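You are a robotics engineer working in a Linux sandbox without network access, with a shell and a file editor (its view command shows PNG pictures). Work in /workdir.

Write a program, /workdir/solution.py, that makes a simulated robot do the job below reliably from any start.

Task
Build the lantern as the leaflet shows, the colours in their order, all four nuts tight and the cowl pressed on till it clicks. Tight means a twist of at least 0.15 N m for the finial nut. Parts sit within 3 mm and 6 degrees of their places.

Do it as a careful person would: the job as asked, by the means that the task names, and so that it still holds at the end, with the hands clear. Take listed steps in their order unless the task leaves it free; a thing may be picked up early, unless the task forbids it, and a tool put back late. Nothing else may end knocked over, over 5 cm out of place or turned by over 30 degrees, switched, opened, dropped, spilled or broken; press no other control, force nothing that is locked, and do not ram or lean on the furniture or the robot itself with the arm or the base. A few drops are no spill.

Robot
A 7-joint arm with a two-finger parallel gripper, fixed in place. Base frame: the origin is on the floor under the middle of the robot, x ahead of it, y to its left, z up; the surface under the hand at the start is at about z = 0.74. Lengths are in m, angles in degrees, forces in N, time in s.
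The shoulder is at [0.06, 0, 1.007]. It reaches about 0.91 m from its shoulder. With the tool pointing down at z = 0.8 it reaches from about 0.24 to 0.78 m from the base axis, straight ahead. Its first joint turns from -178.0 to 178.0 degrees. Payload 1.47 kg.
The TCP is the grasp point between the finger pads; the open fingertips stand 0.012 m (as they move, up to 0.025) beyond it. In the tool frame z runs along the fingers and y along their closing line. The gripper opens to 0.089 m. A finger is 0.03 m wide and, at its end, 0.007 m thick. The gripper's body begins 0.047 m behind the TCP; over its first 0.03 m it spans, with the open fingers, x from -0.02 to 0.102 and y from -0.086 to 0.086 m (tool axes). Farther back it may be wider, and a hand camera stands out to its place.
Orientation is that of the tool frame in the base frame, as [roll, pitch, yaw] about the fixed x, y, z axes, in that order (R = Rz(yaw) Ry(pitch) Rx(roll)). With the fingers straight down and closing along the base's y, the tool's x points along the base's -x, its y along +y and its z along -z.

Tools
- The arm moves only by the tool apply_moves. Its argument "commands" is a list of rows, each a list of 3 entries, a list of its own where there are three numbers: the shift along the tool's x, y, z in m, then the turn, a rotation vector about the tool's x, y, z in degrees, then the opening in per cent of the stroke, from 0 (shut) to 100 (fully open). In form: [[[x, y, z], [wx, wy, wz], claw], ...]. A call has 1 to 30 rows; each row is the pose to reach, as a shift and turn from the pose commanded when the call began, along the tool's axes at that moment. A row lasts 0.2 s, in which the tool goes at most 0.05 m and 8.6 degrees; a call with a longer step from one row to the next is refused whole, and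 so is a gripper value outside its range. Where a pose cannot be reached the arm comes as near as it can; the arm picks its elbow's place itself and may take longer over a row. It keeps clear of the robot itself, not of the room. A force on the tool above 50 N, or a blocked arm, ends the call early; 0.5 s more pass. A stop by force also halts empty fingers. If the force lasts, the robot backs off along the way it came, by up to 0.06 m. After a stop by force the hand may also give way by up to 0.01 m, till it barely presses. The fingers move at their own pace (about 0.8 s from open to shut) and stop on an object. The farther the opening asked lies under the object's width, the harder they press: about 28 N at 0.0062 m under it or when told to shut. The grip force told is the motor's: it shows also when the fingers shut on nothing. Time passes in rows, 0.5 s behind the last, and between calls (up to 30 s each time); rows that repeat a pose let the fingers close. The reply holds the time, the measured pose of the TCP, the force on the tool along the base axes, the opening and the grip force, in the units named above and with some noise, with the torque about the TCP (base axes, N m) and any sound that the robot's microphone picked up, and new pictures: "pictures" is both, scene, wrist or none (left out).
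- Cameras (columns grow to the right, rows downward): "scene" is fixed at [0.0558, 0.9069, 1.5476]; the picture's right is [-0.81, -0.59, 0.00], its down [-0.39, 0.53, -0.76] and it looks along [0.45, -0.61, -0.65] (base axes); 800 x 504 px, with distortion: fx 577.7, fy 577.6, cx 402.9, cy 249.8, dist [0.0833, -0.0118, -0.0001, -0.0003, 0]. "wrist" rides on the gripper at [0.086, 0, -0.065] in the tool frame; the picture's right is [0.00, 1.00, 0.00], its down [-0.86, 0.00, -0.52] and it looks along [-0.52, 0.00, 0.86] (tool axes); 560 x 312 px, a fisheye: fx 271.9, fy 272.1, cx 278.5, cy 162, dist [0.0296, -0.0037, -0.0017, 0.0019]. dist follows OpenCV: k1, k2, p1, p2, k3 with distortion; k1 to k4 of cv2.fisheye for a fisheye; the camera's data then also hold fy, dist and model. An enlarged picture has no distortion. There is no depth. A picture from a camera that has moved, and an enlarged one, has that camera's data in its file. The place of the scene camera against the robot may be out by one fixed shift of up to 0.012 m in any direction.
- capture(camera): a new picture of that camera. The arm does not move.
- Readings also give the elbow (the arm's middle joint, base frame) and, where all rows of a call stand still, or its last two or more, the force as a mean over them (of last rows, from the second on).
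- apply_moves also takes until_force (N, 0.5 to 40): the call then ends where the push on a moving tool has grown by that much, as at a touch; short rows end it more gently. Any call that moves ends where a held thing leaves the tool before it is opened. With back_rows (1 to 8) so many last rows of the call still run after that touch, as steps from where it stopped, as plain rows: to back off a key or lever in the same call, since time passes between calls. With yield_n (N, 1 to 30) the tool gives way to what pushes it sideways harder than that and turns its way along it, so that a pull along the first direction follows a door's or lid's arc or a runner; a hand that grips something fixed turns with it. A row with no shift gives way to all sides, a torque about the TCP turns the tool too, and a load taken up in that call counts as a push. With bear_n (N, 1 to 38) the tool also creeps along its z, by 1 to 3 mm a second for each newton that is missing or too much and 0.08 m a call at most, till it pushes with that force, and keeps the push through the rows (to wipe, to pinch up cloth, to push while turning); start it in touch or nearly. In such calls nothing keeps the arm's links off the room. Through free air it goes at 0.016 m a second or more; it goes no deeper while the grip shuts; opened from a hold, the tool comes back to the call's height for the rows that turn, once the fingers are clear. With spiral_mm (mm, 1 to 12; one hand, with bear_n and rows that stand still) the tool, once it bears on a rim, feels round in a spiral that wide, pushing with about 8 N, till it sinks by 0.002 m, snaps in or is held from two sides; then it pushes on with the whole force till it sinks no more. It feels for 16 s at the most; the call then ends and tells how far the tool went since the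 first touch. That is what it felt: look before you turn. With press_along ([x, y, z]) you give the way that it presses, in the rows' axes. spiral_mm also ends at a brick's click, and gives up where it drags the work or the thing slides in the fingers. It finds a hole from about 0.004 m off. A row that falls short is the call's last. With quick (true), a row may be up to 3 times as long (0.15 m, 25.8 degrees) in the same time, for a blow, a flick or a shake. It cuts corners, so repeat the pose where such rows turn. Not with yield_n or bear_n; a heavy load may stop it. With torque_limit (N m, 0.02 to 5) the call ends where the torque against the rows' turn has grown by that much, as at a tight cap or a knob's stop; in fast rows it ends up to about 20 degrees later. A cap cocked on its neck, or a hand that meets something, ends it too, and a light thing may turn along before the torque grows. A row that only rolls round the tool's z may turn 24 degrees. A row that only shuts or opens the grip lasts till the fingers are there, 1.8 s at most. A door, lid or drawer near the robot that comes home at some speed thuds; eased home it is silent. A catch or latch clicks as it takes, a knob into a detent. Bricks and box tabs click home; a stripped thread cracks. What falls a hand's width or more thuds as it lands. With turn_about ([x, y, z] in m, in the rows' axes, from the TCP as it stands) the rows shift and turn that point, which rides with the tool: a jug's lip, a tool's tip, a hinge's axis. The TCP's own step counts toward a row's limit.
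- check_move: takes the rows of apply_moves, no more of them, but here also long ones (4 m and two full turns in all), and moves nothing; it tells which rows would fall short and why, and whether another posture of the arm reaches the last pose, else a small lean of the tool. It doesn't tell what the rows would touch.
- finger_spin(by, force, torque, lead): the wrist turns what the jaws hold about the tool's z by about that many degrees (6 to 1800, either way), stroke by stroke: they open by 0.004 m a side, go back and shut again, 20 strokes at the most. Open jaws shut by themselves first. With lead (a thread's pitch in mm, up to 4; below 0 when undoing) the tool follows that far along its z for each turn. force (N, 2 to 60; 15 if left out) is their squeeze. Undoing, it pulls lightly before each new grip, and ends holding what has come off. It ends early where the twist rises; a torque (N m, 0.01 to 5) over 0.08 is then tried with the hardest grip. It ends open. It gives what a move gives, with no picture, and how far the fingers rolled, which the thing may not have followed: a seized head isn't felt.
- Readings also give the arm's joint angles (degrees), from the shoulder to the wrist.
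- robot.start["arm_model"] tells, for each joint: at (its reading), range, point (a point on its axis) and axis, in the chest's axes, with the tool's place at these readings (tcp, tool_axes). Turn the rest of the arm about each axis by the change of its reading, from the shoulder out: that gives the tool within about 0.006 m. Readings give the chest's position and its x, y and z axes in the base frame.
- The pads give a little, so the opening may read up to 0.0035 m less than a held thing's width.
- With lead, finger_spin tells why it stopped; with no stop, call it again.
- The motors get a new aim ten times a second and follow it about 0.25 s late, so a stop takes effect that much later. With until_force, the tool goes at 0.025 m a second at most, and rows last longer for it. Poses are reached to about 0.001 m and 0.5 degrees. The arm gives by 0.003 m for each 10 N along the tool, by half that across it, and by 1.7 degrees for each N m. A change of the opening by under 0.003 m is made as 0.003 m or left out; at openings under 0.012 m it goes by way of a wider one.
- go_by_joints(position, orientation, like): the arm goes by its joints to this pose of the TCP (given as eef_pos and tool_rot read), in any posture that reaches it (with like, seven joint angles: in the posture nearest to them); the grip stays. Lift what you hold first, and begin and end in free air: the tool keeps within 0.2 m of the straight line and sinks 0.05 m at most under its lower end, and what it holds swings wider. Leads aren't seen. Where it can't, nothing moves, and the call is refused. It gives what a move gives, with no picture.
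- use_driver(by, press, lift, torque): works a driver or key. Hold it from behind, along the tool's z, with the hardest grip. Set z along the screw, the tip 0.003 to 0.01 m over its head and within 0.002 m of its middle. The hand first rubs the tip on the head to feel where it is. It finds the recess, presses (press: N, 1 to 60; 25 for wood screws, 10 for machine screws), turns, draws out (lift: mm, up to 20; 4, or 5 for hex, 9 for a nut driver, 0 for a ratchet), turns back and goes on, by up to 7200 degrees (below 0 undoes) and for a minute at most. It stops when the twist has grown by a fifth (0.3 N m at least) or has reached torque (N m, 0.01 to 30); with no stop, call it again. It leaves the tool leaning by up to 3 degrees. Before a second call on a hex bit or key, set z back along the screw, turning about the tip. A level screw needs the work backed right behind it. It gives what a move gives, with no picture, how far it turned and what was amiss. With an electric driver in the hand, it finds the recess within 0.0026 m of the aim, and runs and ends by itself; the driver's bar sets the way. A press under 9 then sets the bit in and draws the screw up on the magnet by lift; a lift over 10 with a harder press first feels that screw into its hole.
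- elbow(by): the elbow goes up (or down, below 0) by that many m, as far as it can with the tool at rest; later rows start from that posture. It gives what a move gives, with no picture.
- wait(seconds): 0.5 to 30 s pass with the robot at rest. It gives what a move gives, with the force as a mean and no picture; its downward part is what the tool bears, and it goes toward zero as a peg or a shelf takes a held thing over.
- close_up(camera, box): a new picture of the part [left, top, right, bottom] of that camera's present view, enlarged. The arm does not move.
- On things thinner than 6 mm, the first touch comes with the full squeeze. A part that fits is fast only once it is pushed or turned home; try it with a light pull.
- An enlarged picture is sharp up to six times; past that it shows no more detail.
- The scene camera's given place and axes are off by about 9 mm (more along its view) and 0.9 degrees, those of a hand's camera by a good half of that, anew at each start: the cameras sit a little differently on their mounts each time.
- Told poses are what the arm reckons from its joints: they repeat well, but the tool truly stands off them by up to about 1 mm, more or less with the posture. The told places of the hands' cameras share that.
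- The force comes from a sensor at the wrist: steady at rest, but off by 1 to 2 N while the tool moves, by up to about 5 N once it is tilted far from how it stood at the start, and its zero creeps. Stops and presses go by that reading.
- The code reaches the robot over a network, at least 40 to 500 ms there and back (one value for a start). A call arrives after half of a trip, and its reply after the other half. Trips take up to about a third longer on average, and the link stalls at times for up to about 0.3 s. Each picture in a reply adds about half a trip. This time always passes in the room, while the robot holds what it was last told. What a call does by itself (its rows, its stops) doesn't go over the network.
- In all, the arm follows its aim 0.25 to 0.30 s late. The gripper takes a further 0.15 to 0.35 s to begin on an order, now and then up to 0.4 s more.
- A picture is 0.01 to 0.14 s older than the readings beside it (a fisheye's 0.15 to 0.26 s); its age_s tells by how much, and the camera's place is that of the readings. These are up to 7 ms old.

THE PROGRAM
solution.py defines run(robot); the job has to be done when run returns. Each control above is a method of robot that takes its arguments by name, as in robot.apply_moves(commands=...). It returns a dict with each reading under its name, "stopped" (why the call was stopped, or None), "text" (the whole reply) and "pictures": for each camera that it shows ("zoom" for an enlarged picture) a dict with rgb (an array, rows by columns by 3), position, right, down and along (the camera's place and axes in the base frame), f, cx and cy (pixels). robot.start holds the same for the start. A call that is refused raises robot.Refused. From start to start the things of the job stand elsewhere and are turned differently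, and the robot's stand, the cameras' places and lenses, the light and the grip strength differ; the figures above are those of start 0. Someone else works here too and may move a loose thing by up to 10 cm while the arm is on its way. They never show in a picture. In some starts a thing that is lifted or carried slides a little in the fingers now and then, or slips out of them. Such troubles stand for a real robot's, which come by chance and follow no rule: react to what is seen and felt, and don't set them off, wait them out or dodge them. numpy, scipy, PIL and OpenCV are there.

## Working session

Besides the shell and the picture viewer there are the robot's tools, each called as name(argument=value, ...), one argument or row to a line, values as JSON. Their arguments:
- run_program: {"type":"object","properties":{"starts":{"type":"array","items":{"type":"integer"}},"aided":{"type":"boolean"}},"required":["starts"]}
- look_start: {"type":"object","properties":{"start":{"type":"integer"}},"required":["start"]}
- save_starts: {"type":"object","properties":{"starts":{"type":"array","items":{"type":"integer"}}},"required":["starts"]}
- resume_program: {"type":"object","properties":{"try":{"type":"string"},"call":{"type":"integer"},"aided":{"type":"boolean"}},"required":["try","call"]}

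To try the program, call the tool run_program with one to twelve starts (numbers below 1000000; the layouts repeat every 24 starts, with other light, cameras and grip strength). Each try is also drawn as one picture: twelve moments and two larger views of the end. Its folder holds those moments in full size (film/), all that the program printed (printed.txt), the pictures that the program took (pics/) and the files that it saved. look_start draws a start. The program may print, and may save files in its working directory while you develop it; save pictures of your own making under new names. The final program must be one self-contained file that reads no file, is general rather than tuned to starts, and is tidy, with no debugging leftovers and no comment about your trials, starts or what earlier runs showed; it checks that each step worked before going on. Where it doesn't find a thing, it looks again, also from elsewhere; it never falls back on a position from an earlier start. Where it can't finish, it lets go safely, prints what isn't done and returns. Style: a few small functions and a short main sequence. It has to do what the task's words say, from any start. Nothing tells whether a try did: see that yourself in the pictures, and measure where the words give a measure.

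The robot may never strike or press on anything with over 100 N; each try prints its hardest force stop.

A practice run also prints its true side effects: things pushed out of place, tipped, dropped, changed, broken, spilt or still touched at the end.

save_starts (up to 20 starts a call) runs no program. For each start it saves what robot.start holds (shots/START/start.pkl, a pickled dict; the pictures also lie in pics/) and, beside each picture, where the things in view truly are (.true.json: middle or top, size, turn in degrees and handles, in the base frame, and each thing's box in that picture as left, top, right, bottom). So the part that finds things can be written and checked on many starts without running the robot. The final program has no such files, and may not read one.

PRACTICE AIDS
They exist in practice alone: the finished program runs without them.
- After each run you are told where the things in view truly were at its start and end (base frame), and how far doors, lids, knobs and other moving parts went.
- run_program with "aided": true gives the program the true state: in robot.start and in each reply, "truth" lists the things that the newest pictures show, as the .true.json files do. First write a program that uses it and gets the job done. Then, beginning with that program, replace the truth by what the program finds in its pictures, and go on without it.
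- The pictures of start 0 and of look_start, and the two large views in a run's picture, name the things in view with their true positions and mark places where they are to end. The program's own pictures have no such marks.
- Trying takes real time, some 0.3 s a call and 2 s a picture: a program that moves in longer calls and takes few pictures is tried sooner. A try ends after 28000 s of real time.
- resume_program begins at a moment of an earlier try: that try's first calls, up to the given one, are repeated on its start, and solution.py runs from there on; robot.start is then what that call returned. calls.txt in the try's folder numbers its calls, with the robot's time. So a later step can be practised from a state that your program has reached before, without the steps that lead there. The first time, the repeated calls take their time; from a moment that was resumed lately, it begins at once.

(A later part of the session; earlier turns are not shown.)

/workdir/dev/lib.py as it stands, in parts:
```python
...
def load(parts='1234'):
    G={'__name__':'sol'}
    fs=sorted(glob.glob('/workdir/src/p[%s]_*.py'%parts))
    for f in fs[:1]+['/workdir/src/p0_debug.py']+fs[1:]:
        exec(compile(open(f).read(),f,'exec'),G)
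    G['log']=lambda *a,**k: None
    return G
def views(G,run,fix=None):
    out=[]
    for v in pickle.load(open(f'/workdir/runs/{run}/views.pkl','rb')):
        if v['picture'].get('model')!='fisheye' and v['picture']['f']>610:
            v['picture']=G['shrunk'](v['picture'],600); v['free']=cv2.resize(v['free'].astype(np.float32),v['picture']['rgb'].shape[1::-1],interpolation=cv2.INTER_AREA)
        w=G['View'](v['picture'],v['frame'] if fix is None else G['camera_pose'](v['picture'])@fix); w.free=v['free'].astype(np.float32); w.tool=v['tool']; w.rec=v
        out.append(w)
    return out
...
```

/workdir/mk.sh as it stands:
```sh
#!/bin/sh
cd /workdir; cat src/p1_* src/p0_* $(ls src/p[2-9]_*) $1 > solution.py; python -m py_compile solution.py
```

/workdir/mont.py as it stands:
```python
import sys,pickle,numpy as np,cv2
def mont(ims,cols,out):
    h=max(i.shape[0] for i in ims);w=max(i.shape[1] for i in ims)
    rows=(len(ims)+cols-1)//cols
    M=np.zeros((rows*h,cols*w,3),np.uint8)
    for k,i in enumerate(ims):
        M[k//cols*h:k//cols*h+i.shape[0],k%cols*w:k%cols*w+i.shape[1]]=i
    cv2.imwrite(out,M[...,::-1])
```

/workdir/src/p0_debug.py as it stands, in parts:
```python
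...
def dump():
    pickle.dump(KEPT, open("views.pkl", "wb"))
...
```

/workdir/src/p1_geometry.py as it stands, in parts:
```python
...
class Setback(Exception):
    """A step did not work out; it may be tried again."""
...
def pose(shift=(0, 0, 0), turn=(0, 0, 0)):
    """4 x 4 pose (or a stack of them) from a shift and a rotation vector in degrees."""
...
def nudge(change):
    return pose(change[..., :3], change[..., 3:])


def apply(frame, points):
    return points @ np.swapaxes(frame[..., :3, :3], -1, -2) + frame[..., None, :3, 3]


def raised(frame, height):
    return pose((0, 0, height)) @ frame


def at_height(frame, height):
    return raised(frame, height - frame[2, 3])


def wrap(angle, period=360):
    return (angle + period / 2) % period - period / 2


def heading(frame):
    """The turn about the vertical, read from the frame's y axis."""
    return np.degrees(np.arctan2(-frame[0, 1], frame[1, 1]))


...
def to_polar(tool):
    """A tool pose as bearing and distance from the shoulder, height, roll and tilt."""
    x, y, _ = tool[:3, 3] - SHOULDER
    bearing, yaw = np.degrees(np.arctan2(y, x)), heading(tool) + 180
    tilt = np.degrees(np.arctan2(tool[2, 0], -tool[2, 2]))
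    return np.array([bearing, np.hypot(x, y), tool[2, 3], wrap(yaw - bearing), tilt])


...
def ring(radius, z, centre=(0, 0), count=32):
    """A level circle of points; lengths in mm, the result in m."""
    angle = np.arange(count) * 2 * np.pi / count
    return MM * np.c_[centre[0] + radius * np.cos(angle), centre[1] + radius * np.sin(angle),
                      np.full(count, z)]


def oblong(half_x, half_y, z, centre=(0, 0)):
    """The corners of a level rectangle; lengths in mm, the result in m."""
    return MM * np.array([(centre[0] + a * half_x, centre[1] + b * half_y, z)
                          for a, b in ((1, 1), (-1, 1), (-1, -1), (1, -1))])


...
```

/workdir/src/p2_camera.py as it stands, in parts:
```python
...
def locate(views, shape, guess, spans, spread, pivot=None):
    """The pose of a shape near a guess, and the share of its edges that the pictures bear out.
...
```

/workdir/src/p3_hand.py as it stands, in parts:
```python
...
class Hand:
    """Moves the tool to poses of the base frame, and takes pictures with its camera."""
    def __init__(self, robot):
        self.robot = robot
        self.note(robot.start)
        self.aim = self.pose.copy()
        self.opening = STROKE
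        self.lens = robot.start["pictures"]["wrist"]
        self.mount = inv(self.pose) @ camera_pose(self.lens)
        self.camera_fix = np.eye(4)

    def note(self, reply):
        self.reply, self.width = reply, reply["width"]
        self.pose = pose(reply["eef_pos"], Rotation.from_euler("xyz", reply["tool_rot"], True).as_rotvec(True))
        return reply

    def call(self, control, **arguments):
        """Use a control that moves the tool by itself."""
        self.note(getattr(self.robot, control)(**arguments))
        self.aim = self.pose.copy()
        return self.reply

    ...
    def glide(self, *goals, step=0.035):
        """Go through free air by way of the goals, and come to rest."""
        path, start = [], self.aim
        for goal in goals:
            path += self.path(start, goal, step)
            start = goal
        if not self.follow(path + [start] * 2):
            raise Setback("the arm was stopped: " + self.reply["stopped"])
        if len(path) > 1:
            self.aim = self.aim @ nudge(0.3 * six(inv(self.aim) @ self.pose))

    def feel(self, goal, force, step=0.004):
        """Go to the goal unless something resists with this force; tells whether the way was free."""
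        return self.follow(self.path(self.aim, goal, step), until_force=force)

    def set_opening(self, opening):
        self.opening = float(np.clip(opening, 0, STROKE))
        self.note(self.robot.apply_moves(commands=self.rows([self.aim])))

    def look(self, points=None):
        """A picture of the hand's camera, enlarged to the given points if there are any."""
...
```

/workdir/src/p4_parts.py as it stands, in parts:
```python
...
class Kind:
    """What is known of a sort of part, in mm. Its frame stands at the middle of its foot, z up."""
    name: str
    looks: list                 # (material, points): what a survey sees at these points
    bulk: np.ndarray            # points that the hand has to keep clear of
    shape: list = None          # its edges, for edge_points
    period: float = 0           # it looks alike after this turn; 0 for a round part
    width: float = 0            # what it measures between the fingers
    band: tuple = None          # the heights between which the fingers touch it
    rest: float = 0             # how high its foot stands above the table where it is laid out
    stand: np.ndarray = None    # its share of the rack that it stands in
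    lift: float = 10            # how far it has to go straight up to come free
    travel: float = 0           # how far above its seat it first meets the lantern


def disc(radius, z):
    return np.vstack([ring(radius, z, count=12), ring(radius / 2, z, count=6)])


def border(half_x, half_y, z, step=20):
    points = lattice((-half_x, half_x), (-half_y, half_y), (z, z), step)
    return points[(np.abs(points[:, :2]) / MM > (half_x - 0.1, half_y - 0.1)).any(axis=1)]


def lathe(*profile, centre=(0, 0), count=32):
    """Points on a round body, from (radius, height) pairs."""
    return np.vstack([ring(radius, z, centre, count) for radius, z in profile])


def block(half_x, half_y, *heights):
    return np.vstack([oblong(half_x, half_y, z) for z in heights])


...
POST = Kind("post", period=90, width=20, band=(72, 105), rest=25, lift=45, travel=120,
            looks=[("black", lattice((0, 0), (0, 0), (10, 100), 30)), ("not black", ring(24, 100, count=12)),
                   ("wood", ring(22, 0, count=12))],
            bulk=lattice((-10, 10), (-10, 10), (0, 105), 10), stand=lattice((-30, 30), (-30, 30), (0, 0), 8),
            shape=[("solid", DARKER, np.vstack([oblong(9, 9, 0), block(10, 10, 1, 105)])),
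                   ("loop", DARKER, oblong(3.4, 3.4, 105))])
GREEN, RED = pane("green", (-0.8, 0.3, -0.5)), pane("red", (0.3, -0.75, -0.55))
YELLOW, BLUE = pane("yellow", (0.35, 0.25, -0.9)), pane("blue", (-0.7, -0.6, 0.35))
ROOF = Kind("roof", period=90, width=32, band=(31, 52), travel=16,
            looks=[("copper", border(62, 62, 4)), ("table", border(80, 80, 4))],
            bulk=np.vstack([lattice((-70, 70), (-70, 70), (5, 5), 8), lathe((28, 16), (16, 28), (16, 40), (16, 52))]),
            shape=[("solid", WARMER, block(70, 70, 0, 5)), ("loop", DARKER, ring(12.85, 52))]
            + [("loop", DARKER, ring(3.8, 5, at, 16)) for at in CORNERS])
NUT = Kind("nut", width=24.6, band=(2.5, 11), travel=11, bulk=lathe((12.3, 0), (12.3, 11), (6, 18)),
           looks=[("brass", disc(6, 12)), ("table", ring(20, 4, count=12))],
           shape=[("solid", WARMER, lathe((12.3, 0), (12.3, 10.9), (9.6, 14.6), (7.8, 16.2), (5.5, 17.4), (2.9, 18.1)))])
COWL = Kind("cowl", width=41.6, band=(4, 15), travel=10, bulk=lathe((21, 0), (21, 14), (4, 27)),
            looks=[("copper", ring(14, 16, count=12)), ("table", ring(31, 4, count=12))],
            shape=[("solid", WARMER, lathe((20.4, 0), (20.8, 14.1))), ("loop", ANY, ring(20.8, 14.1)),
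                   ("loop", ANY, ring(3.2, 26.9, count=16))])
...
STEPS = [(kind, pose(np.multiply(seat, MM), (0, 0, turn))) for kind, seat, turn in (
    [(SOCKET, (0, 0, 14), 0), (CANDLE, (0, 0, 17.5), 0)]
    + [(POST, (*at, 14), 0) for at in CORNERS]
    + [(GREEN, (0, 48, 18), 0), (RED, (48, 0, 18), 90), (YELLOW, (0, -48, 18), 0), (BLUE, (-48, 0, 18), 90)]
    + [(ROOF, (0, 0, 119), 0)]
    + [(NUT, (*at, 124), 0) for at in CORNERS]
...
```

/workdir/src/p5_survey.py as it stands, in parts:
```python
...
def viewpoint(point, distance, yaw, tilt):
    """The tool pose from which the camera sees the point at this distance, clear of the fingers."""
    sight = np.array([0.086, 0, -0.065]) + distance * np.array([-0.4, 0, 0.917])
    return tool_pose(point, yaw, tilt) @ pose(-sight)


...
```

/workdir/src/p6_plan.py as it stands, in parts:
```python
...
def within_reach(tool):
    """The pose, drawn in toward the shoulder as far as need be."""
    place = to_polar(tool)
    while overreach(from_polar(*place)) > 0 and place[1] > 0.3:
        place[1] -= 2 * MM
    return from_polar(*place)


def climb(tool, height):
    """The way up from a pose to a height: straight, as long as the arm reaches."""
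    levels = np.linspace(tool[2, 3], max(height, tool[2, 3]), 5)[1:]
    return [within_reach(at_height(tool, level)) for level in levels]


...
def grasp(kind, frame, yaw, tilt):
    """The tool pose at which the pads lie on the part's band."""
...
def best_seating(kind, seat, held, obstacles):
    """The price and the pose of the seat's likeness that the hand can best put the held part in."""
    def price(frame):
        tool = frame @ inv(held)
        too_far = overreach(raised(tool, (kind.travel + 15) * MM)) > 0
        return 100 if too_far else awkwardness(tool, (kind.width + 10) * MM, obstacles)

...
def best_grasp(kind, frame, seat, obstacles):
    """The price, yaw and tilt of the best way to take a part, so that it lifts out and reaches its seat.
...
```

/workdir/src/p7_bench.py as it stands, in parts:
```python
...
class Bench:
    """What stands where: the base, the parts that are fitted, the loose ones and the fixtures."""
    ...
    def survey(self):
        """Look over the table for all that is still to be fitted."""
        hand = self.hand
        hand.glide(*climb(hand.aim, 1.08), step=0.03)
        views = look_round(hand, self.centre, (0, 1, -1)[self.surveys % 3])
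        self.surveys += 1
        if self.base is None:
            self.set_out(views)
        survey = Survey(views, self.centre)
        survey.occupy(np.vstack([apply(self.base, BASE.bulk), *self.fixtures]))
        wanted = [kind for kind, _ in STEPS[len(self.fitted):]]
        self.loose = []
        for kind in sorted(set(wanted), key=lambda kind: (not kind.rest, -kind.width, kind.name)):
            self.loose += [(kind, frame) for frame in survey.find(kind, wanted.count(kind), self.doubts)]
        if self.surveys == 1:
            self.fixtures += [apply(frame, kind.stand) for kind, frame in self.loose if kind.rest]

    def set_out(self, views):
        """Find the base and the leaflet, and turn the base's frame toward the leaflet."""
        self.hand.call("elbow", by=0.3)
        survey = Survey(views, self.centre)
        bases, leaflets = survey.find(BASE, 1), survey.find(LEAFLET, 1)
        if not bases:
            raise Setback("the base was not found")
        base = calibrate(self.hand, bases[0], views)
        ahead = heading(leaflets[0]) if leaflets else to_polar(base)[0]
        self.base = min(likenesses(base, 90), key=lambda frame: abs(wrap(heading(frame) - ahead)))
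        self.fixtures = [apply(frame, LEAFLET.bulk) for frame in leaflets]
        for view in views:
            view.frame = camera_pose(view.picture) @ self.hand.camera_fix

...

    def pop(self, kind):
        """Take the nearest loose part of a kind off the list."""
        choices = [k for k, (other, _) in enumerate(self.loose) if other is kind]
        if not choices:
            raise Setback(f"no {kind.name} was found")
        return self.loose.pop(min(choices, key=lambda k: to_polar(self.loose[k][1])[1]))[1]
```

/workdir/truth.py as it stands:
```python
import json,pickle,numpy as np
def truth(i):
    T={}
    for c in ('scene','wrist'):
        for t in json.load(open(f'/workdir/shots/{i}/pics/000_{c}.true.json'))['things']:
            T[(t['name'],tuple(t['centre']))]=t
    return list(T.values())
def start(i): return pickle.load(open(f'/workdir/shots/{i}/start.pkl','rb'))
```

View /workdir/v/m1.png

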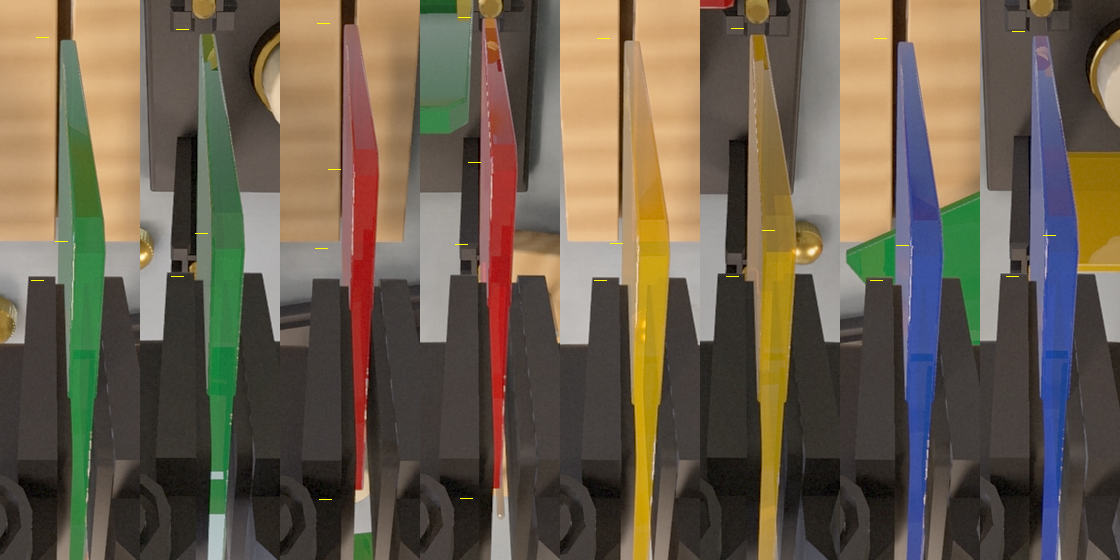

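```bash
cd /workdir/dev && cat > c5.py <<'EOF'
from lib import *
G=load('123456'); globals().update(G)
V=views(G,'012_start6')
K={k.name:k for k,_ in STEPS}
def shp(k,cx,cz,hy=1.8):
    tint=k.shape[0][1]
    ch=lambda s:MM*np.array([(s*41.3,hy,100-cz),(s*41.3,-hy,100-cz),(s*(41.3-cx),-hy,100),(s*(41.3-cx),hy,100)])
    return [("solid",tint,np.vstack([oblong(41.3-cx,hy,0),block(41.3,hy,cz,100-cz),oblong(41.3-cx,hy,100)])),("loop",ANY,ch(1)),("loop",ANY,ch(-1))]
for cx,cz in ((1.5,1.5),(2,2),(2,4),(3,3),(1.5,5),(2,6),(4,4)):
    out=[]
    for i in (42,43,46,47,50,51,54,55):
        v=V[i]; w,n,f,s=v.rec['fits'][-1]; t=v.rec['truth']; tz=t['centre'][2]-.05
        nominal=tz+(0.0195 if 'red' in n else 0)
        g=at_height(f,nominal-0.014); piv=pose(v.rec['pose'][:3,3],(0,0,heading(v.rec['pose'])))
        f2,s=locate([v],shp(K[n],cx,cz),g,(0,0,17,0,0,0),(.5,.3,10,.2,.3,.2),piv)
        out.append('%5.1f/%.2f'%((f2[2,3]-tz)*1000,s))
    print(cx,cz,*out)
EOF
python c5.py
```

```text
1.5 1.5 -30.3/0.40   3.7/0.27   3.8/0.28   7.7/0.24  -2.9/0.32  -0.4/0.39  -4.9/0.21  -3.9/0.56
2 2 -16.8/0.32   4.1/0.28   6.4/0.26   5.6/0.32  -3.5/0.27  -1.0/0.38  -4.3/0.28  -3.3/0.57
2 4 -29.6/0.33  -0.4/0.29   6.2/0.29   6.8/0.23  -1.6/0.33  -0.9/0.38  -2.4/0.42  -2.4/0.56
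3 3 -18.9/0.32   1.6/0.24  11.2/0.30  12.2/0.21  -2.2/0.38  -2.3/0.39  -3.3/0.36  -2.4/0.64
1.5 5 -18.5/0.35   0.2/0.25   7.5/0.30   7.5/0.28  -0.5/0.29  -0.8/0.31  -1.6/0.38  -2.7/0.58
2 6 -15.2/0.34  -0.4/0.24   5.7/0.26   8.6/0.21  -3.3/0.28  -1.0/0.40  -1.8/0.36  -2.3/0.54
4 4 -17.2/0.29   1.5/0.27  10.1/0.21  10.7/0.19  -3.4/0.25  -1.7/0.40  -2.5/0.38  -1.6/0.61
```

```bash
cd /workdir && cat > src/p8_work.py <<'EOF'
# ---------------------------------------------------------------- taking and fitting parts

def travel(hand, goal, hang=0.03):
    """Go up, across and down to the goal; hang is how far the load reaches below the TCP."""
    height = TABLE + 0.18 + hang
    hand.glide(*climb(hand.aim, height), *climb(goal, height)[::-1], goal)


def look_at(hand, kind, frame, margin):
    corners = apply(frame, np.vstack([corners for _, _, corners in kind.shape]))
    return hand.look((corners[:, None] + block(margin, margin, -margin, margin / 2)).reshape(-1, 3))


def inspect(hand, kind, frame):
    """Look at a laid-out part from above; returns its pose and the picture."""
    bearing, distance = to_polar(frame)[:2]
    yaw, tilt = bearing, np.clip((distance - 0.35) * 150, 0, 30)
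    if kind in PANES:
        yaw, tilt = bearing + wrap(heading(frame) + 90 - bearing, 180), 45 * (distance > 0.6)
    top = raised(frame, kind.band[0] * MM)[:3, 3]
    travel(hand, within_reach(viewpoint(top, max(0.22, 1.05 - top[2]), yaw, tilt)))
    view, turn = look_at(hand, kind, frame, 20), 45 if kind is POST else 10 * (kind.period > 0)
    frame, support = locate([view], kind.shape, frame, (12, 12, 0, 0, 0, turn), (9, 9, 1, 0, 0, turn))
    note(hand, "inspect", view, kind, frame, support)  #dbg
    if support < 0.25:
        raise Setback(f"the {kind.name} is not where it was seen")
    return frame, view


def take(hand, bench, kind, seat):
    """Grip a loose part and lift it free."""
    frame, first_view = inspect(hand, kind, bench.pop(kind))
    price, yaw, tilt = best_grasp(kind, frame, seat, bench.obstacles())
    log("  grasp price %.1f roll %.0f tilt %.0f" % (price, wrap(yaw - to_polar(frame)[0]), tilt))  #dbg
    yaw -= heading(frame)
    hand.opening = (kind.width + 14) * MM
    travel(hand, grasp(kind, frame, heading(frame) + yaw, tilt) @ pose((0, 0, -0.025 - kind.slack)))
    view, turn = look_at(hand, kind, frame, 10), 2 * (kind.period > 0)
    seen, support = locate([view], kind.shape, frame, (0,) * 6, (2, 2, 0.7, 0, 0, turn))
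    note(hand, "near", view, kind, seen, support)  #dbg
    if support < 0.25:
        raise Setback(f"the {kind.name} has been moved")
    frame, _ = locate([first_view, view], kind.shape, frame, (0,) * 6, (2, 2, 0.7, 0, 0, turn))
    frame = at_height(frame, bench.top + kind.rest * MM)
    if not hand.feel(grasp(kind, frame, heading(frame) + yaw, tilt), 5):
        raise Setback(f"the fingers met something at the {kind.name}")
    hand.set_opening(0, pause=2)
    log("  closed", hand.width, hand.reply["finger_force"], hand.reply["wrist_force"], level=2)  #dbg
    if abs(hand.width / MM - kind.width + 0.5) > 2:
        raise Setback(f"the {kind.name} was not gripped")
    held = inv(hand.pose) @ frame
    held[1, 3] = 0
    if kind.rest:
        held = held @ pose(turn=(0, 0, -wrap(heading(frame) - heading(hand.pose), 90)))
    hand.load = Load(kind, held, frame)
    hand.glide(*climb(hand.aim, hand.aim[2, 3] + kind.lift * MM), step=0.012)


def check_hold(hand):
    """See how far the part has slid down in the fingers, and allow for it."""
    load = hand.load
    kind, guess = load.kind, hand.pose @ load.held
    if hand.width < kind.width * MM / 2:
        raise Setback(f"the {kind.name} has slipped out")
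    if kind in PANES:
        return
    view, pivot = look_at(hand, kind, guess, 15), pose(hand.pose[:3, 3], (0, 0, heading(hand.pose)))
    frame, support = locate([view], kind.shape, raised(guess, -kind.slack / 2), (0, 0, kind.slack / MM / 2 + 3, 0, 0, 0),
                            (0.7, 0.3, 5, 0.3, 0.7, kind is ROOF), pivot)
    note(hand, "hold", view, kind, frame, support)  #dbg
    log("    held change", (six(inv(guess) @ frame) * ([1000] * 3 + [1] * 3)).round(1), hand.width)  #dbg
    if support > 0.3:
        load.held = inv(hand.pose) @ raised(guess, frame[2, 3] - guess[2, 3])


def bring_over(hand, frame, entry):
    """Carry the load to just above where it will first touch."""
    load = hand.load
    travel(hand, raised(frame, entry + load.kind.slack + 0.003) @ inv(load.held), load.kind.band[1] * MM)
    check_hold(hand)


def lower(hand, frame, force):
    """Lower the load till it bears; returns how far it stays above the frame."""
    short = (hand.pose @ hand.load.held)[2, 3] - frame[2, 3]
    hand.feel(raised(hand.aim, -short - 0.006), force)
    log("  down", force, (six(inv(frame) @ hand.pose @ hand.load.held) * ([1000] * 3 + [1] * 3)).round(1), hand.reply["wrist_force"], hand.reply["torque"], hand.reply.get("sound") or "")  #dbg
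    if hand.width < hand.load.kind.width * MM / 2:
        raise Setback(f"the {hand.load.kind.name} has slipped out")
    return (hand.pose @ hand.load.held)[2, 3] - frame[2, 3]


def let_go(hand):
    kind, hand.load = hand.load.kind, None
    hand.set_opening((kind.width + 12) * MM)
    hand.glide(hand.aim @ pose((0, 0, -0.015 - kind.slack)), step=0.015)


def set_down(hand, bench, frame):
    kind = hand.load.kind
    bring_over(hand, frame, kind.lift * MM)
    lower(hand, frame, 4)
    let_go(hand)
    bench.loose.append((kind, frame))


def insert(hand, bench, seat):
    """Lower the load into its seat, trying a little to each side where it catches."""
    kind = hand.load.kind
    price, seat = best_seating(kind, seat, hand.load.held, bench.obstacles())
    log("  seat price %.1f" % price, to_polar(seat @ inv(hand.load.held)).round(2))  #dbg
    bring_over(hand, seat, kind.travel * MM)
    allowed = kind.slack if kind in PANES else 0.002
    for offset in np.vstack([np.zeros(3), ring(0.9, 0, count=4), ring(1.8, 0, count=6)]):
        hand.glide(at_height(pose(offset) @ seat @ inv(hand.load.held), hand.aim[2, 3]))
        over = hand.aim
        if lower(hand, seat, 6) < allowed or kind in (NUT, COWL) or lower(hand, seat, 12) < allowed:
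            return seat
        hand.glide(over, step=0.012)
        check_hold(hand)
    raise Setback(f"the {kind.name} does not go into its seat")


EOF
python - <<'EOF'
s=open('src/p4_parts.py').read()
s=s.replace('''the lantern


def disc''','''the lantern

    @property
    def slack(self):
        """How far it can slide in the fingers, in m."""
        return (self.band[1] - self.band[0]) * MM


@dataclass
class Load:
    """A part in the fingers."""
    kind: Kind
    held: np.ndarray            # its pose in the tool's frame
    origin: np.ndarray          # where it was taken from


def disc''')
s=s.replace('ROOF = Kind','PANES = (GREEN, RED, YELLOW, BLUE)\nROOF = Kind')
s=s.replace("band=(2.5, 11)","band=(1.5, 11)").replace("band=(4, 15)","band=(2, 15)")
open('src/p4_parts.py','w').write(s)
s=open('src/p3_hand.py').read()
s=s.replace("self.opening = STROKE\n","self.opening, self.load = STROKE, None\n")
s=s.replace('''    def set_opening(self, opening):
''','''    def set_opening(self, opening, pause=0):
        """Open or shut the fingers, after a pause of so many rows."""
        rows = self.rows([self.aim] * pause)
''').replace("commands=self.rows([self.aim])))","commands=rows + self.rows([self.aim])))")
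s=s.replace('''        if len(path) > 1:
            self.aim = self.aim @ nudge(0.3 * six(inv(self.aim) @ self.pose))
''','''        miss = six(inv(self.aim) @ self.pose)
        log("    miss", (miss * ([1000] * 3 + [1] * 3)).round(2), level=2)  #dbg
        if norm(miss[:3]) > 0.004 or norm(miss[3:]) > 2:
            self.aim = self.pose.copy()
            raise Setback("the arm fell short")
        self.aim = self.aim @ nudge(0.3 * miss)
''')
open('src/p3_hand.py','w').write(s)
s=open('src/p6_plan.py').read()
s=s.replace("(kind.travel + 15) * MM","kind.travel * MM + kind.slack")
open('src/p6_plan.py','w').write(s)
s=open('src/p7_bench.py').read()
s=s.replace('''        self.fixtures = [apply''','''        self.top = self.base[2, 3]
        self.fixtures = [apply''')
s=s.replace('''        wanted = [kind''','''        self.bare = survey.grid[cv2.erode(survey.room, np.ones((25, 25))) > 0][::40]
        wanted = [kind''')
s=s.replace('''    def pop(''','''    def free_spot(self):
        """A bare place in easy reach."""
        obstacles = self.obstacles()[::3, :2]

        def price(spot):
            room = norm(obstacles - spot[:2], axis=1).min()
            return abs(norm((spot - SHOULDER)[:2]) - 0.52) + 0.3 * norm((spot - self.centre)[:2]) - 5 * min(room, 0.11)

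        return pose(min(self.bare, key=price) + (0, 0, self.top))

    def pop(''')
open('src/p7_bench.py','w').write(s)
EOF
cat > dev/e8.py <<'EOF'
def run(robot):
    try:
        robot = Spy(robot)
        hand = Hand(robot)
        bench = Bench(hand)
        bench.survey()
        for kind, seat in STEPS[:12]:
            log(kind.name.upper())
            seat = bench.base @ seat
            for attempt in range(3):
                try:
                    if attempt: bench.survey()
                    take(hand, bench, kind, seat)
                    if not kind.period and to_polar(hand.pose)[4] > 2:
                        set_down(hand, bench, best_seating(kind, bench.free_spot(), hand.load.held, bench.obstacles())[1])
                        take(hand, bench, kind, seat)
                    seat = insert(hand, bench, seat)
                    break
                except Setback as e:
                    log("SETBACK", e, hand.width, hand.reply.get("sound"))
                    if hand.load: raise
                    hand.set_opening(hand.width+0.01)
            if kind is NUT:
                pickle.dump((hand.camera_fix, hand.mount, hand.lens, bench.base, [(k.name,f) for k,f in bench.loose], hand.load.held, seat), open("state.pkl","wb"))
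                log("call", robot.n)
                for k in range(4):
                    r = hand.call("finger_spin", by=1080, force=15, torque=0.2, lead=1.0)
                    log(r["text"][:700])
                    view = look_at(hand, kind, seat, 15)
                    note(hand, "spun", view, kind, *locate([view], kind.shape, seat, (0,0,12,0,0,0),(.3,.3,5,0,0,0)))
                    if r["stopped"]: break
            let_go(hand)
            bench.fitted.append((kind, seat))
    except Exception:
        log(traceback.format_exc())
    dump()
EOF
./mk.sh dev/e8.py
```

```text
(no output)
```

run_program(
  starts=[9],
  aided=true,
)

```text
start 9: the program ran to its end; ended at 126 s after 68 calls; force stops 0; side effects: none; picture: runs/013_start9/film.png
truly, at the start (base frame, m): candle socket middle [0.36, 0.168, 0.75], turned -149.0 degrees; votive candle middle [0.73, -0.071, 0.767], turned -78.0 degrees; corner post middle [0.614, 0.001, 0.818], turned -91.0 degrees; blue pane middle [0.568, 0.3, 0.802], turned -91.0 degrees; corner post middle [0.613, -0.059, 0.818], turned -91.0 degrees; yellow pane middle [0.468, 0.302, 0.802], turned -91.0 degrees; corner post middle [0.612, -0.119, 0.818], turned -91.0 degrees; red pane middle [0.618, 0.299, 0.802], turned -91.0 degrees; corner post middle [0.611, -0.179, 0.818], turned -91.0 degrees; green pane middle [0.518, 0.301, 0.802], turned -91.0 degrees; lantern roof middle [0.625, 0.466, 0.766], turned -96.0 degrees; finial nut middle [0.453, -0.186, 0.749], turned -47.0 degrees; finial nut middle [0.427, 0.101, 0.749], turned 104.0 degrees; finial nut middle [0.731, -0.143, 0.749], turned 62.0 degrees; finial nut middle [0.683, 0.12, 0.749], turned -171.0 degrees; chimney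 cowl middle [0.424, -0.033, 0.753], turned -27.0 degrees
truly, at the end (base frame, m): candle socket middle [0.55, 0.15, 0.764], turned -179.0 degrees; votive candle middle [0.55, 0.15, 0.785], turned -63.0 degrees; corner post middle [0.613, 0.001, 0.818], turned -92.0 degrees; blue pane middle [0.568, 0.3, 0.802], turned -91.0 degrees; corner post middle [0.613, -0.059, 0.818], turned -91.0 degrees; yellow pane middle [0.468, 0.302, 0.802], turned -91.0 degrees; corner post middle [0.612, -0.119, 0.818], turned -91.0 degrees; red pane middle [0.618, 0.299, 0.802], turned -91.0 degrees; corner post middle [0.611, -0.179, 0.818], turned -91.0 degrees; green pane middle [0.518, 0.301, 0.802], turned -91.0 degrees; lantern roof middle [0.625, 0.466, 0.766], turned -96.0 degrees; finial nut middle [0.453, -0.186, 0.749], turned -47.0 degrees; finial nut middle [0.427, 0.101, 0.749], turned 104.0 degrees; finial nut middle [0.731, -0.143, 0.749], turned 62.0 degrees; finial nut middle [0.683, 0.12, 0.749], turned -171.0 degrees; chimney cowl middle [0.424, -0.033, 0.753], turned -27.0 degrees
```

```bash
cd /workdir && ls && cat runs/013_start9/log1.txt | tail -40; echo ------; tail -30 runs/013_start9/log2.txt; echo -----; cat runs/013_start9/printed.txt | tail -30
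```

```text
__pycache__
dev
mk.sh
mont.py
pics
runs
shots
show.py
solution.py
src
start0
truth.py
v
calibrated [ 7.03 -1.74  0.37  0.01 -0.04 -0.02 -1.72 -1.51 -4.15  0.92 -0.11  0.14] 0.69 [ 0.5497  0.15    0.7404  0.0148 -0.0364 -0.0172]
SOCKET
  inspect #16 [37] [359.9 167.8 740.4] sup 0.64 t 58 err [-0.1 -0.2  0.4] tilt 0
  grasp price 0.0 roll 1 tilt 0
  near #17 [39] [360.3 168.  740.6] sup 0.65 t 63 err [0.3 0.  0.6] tilt 0
  seat price 11.0 [ 17.01   0.51   0.78 -16.93   0.14]
  hold #18 [44] [548.9 149.7 774.4] sup 0.41 t 74 err [ 0.1 -0.3  0.4] tilt 0
    held change [-0.3 -0.   0.1 -0.5  1.   0. ] 0.0449
  down 6 [-0.1 -0.1  0.2 -0.1  0.2  0. ] [0.4, 0.2, 0.0] [0.0, 0.0, 0.0] 
CANDLE
  inspect #19 [50] [729.6 -71.  740. ] sup 0.91 t 85 err [-0.4 -0.  -0. ] tilt 0
  grasp price 0.0 roll 6 tilt 0
  near #20 [52] [729.7 -71.  740.9] sup 0.72 t 89 err [-0.3  0.   0.9] tilt 0
  seat price 7.4 [17.03  0.51  0.8  -2.05 -0.06]
  hold #21 [57] [550.2 150.5 773. ] sup 0.20 t 102 err [  0.9   0.4 -26. ] tilt 0
    held change [  1.1   0.2 -26.5   0.1  -0.5  -0. ] 0.037
  down 6 [ 0.2 -0.3  0.5 -0.  -0.1  0.1] [0.0, 0.0, 1.4] [-0.01, 0.04, -0.01] 
POST
  inspect #22 [63] [613.4   1.2 764.7] sup 0.74 t 114 err [-0.6  0.2 -0.8] tilt 0 dyaw -0.0
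  grasp price 1.1 roll 89 tilt 0
  near #23 [65] [613.6   1.3 764.4] sup 0.70 t 119 err [-0.4  0.3 -1.1] tilt 0 dyaw -0.1
SETBACK the arm was stopped: stopped in row 5: the held thing left the tool; the commanded pose is now the measured one 0.0 None
Traceback (most recent call last):
  File "solution.py", line 968, in run
    take(hand, bench, kind, seat)
    ~~~~^^^^^^^^^^^^^^^^^^^^^^^^^
  File "solution.py", line 888, in take
    hand.glide(*climb(hand.aim, hand.aim[2, 3] + kind.lift * MM), step=0.012)
    ~~~~~~~~~~^^^^^^^^^^^^^^^^^^^^^^^^^^^^^^^^^^^^^^^^^^^^^^^^^^^^^^^^^^^^^^^
  File "solution.py", line 395, in glide
    raise Setback("the arm was stopped: " + self.reply["stopped"])
<run_path>.Setback: the arm was stopped: stopped in row 5: the held thing left the tool; the commanded pose is now the measured one

------
    held change [  1.1   0.2 -26.5   0.1  -0.5  -0. ] 0.037
    move [549.  150.1 845.1] [0.2, -0.3, -0.4] 0.037  
    miss [-0.64 -0.24  0.08 -0.1   0.06 -0.12]
    move [549.9 149.8 803.8] [0.0, 0.0, 1.4] 0.037 stopped in row 12: the force on the tool changed by as much as was asked; the commanded po 
  down 6 [ 0.2 -0.3  0.5 -0.  -0.1  0.1] [0.0, 0.0, 1.4] [-0.01, 0.04, -0.01] 
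    move [549.5 149.8 840.3] [0.6, -0.4, 0.3] 0.0495  
    miss [-0.07  0.25  0.43 -0.    0.04 -0.08]
POST
    move [547.6   2.9 956.4] [0.6, -1.3, -0.3] 0.0495  
    miss [-0.41  0.43 -0.21  0.05 -0.1   0.25]
  inspect #22 [63] [613.4   1.2 764.7] sup 0.74 t 114 err [-0.6  0.2 -0.8] tilt 0 dyaw -0.0
  grasp price 1.1 roll 89 tilt 0
    move [613.4   1.  919.6] [0.1, 0.1, 0.2] 0.0343  
    miss [-0.15  0.04  0.09 -0.1   0.1  -0.04]
  near #23 [65] [613.6   1.3 764.4] sup 0.70 t 119 err [-0.4  0.3 -1.1] tilt 0 dyaw -0.1
    move [613.6   1.  862.2] [0.3, -0.1, 0.1] 0.0343  
  closed 0.0201 26.8 [0.0, -0.1, 0.2]
    move [613.1   1.3 907.3] [0.2, 0.1, -0.1] 0.0 stopped in row 5: the held thing left the tool; the commanded pose is now the measured one 
SETBACK the arm was stopped: stopped in row 5: the held thing left the tool; the commanded pose is now the measured one 0.0 None
Traceback (most recent call last):
  File "solution.py", line 968, in run
    take(hand, bench, kind, seat)
    ~~~~^^^^^^^^^^^^^^^^^^^^^^^^^
  File "solution.py", line 888, in take
    hand.glide(*climb(hand.aim, hand.aim[2, 3] + kind.lift * MM), step=0.012)
    ~~~~~~~~~~^^^^^^^^^^^^^^^^^^^^^^^^^^^^^^^^^^^^^^^^^^^^^^^^^^^^^^^^^^^^^^^
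  File "solution.py", line 395, in glide
    raise Setback("the arm was stopped: " + self.reply["stopped"])
<run_path>.Setback: the arm was stopped: stopped in row 5: the held thing left the tool; the commanded pose is now the measured one

-----
```

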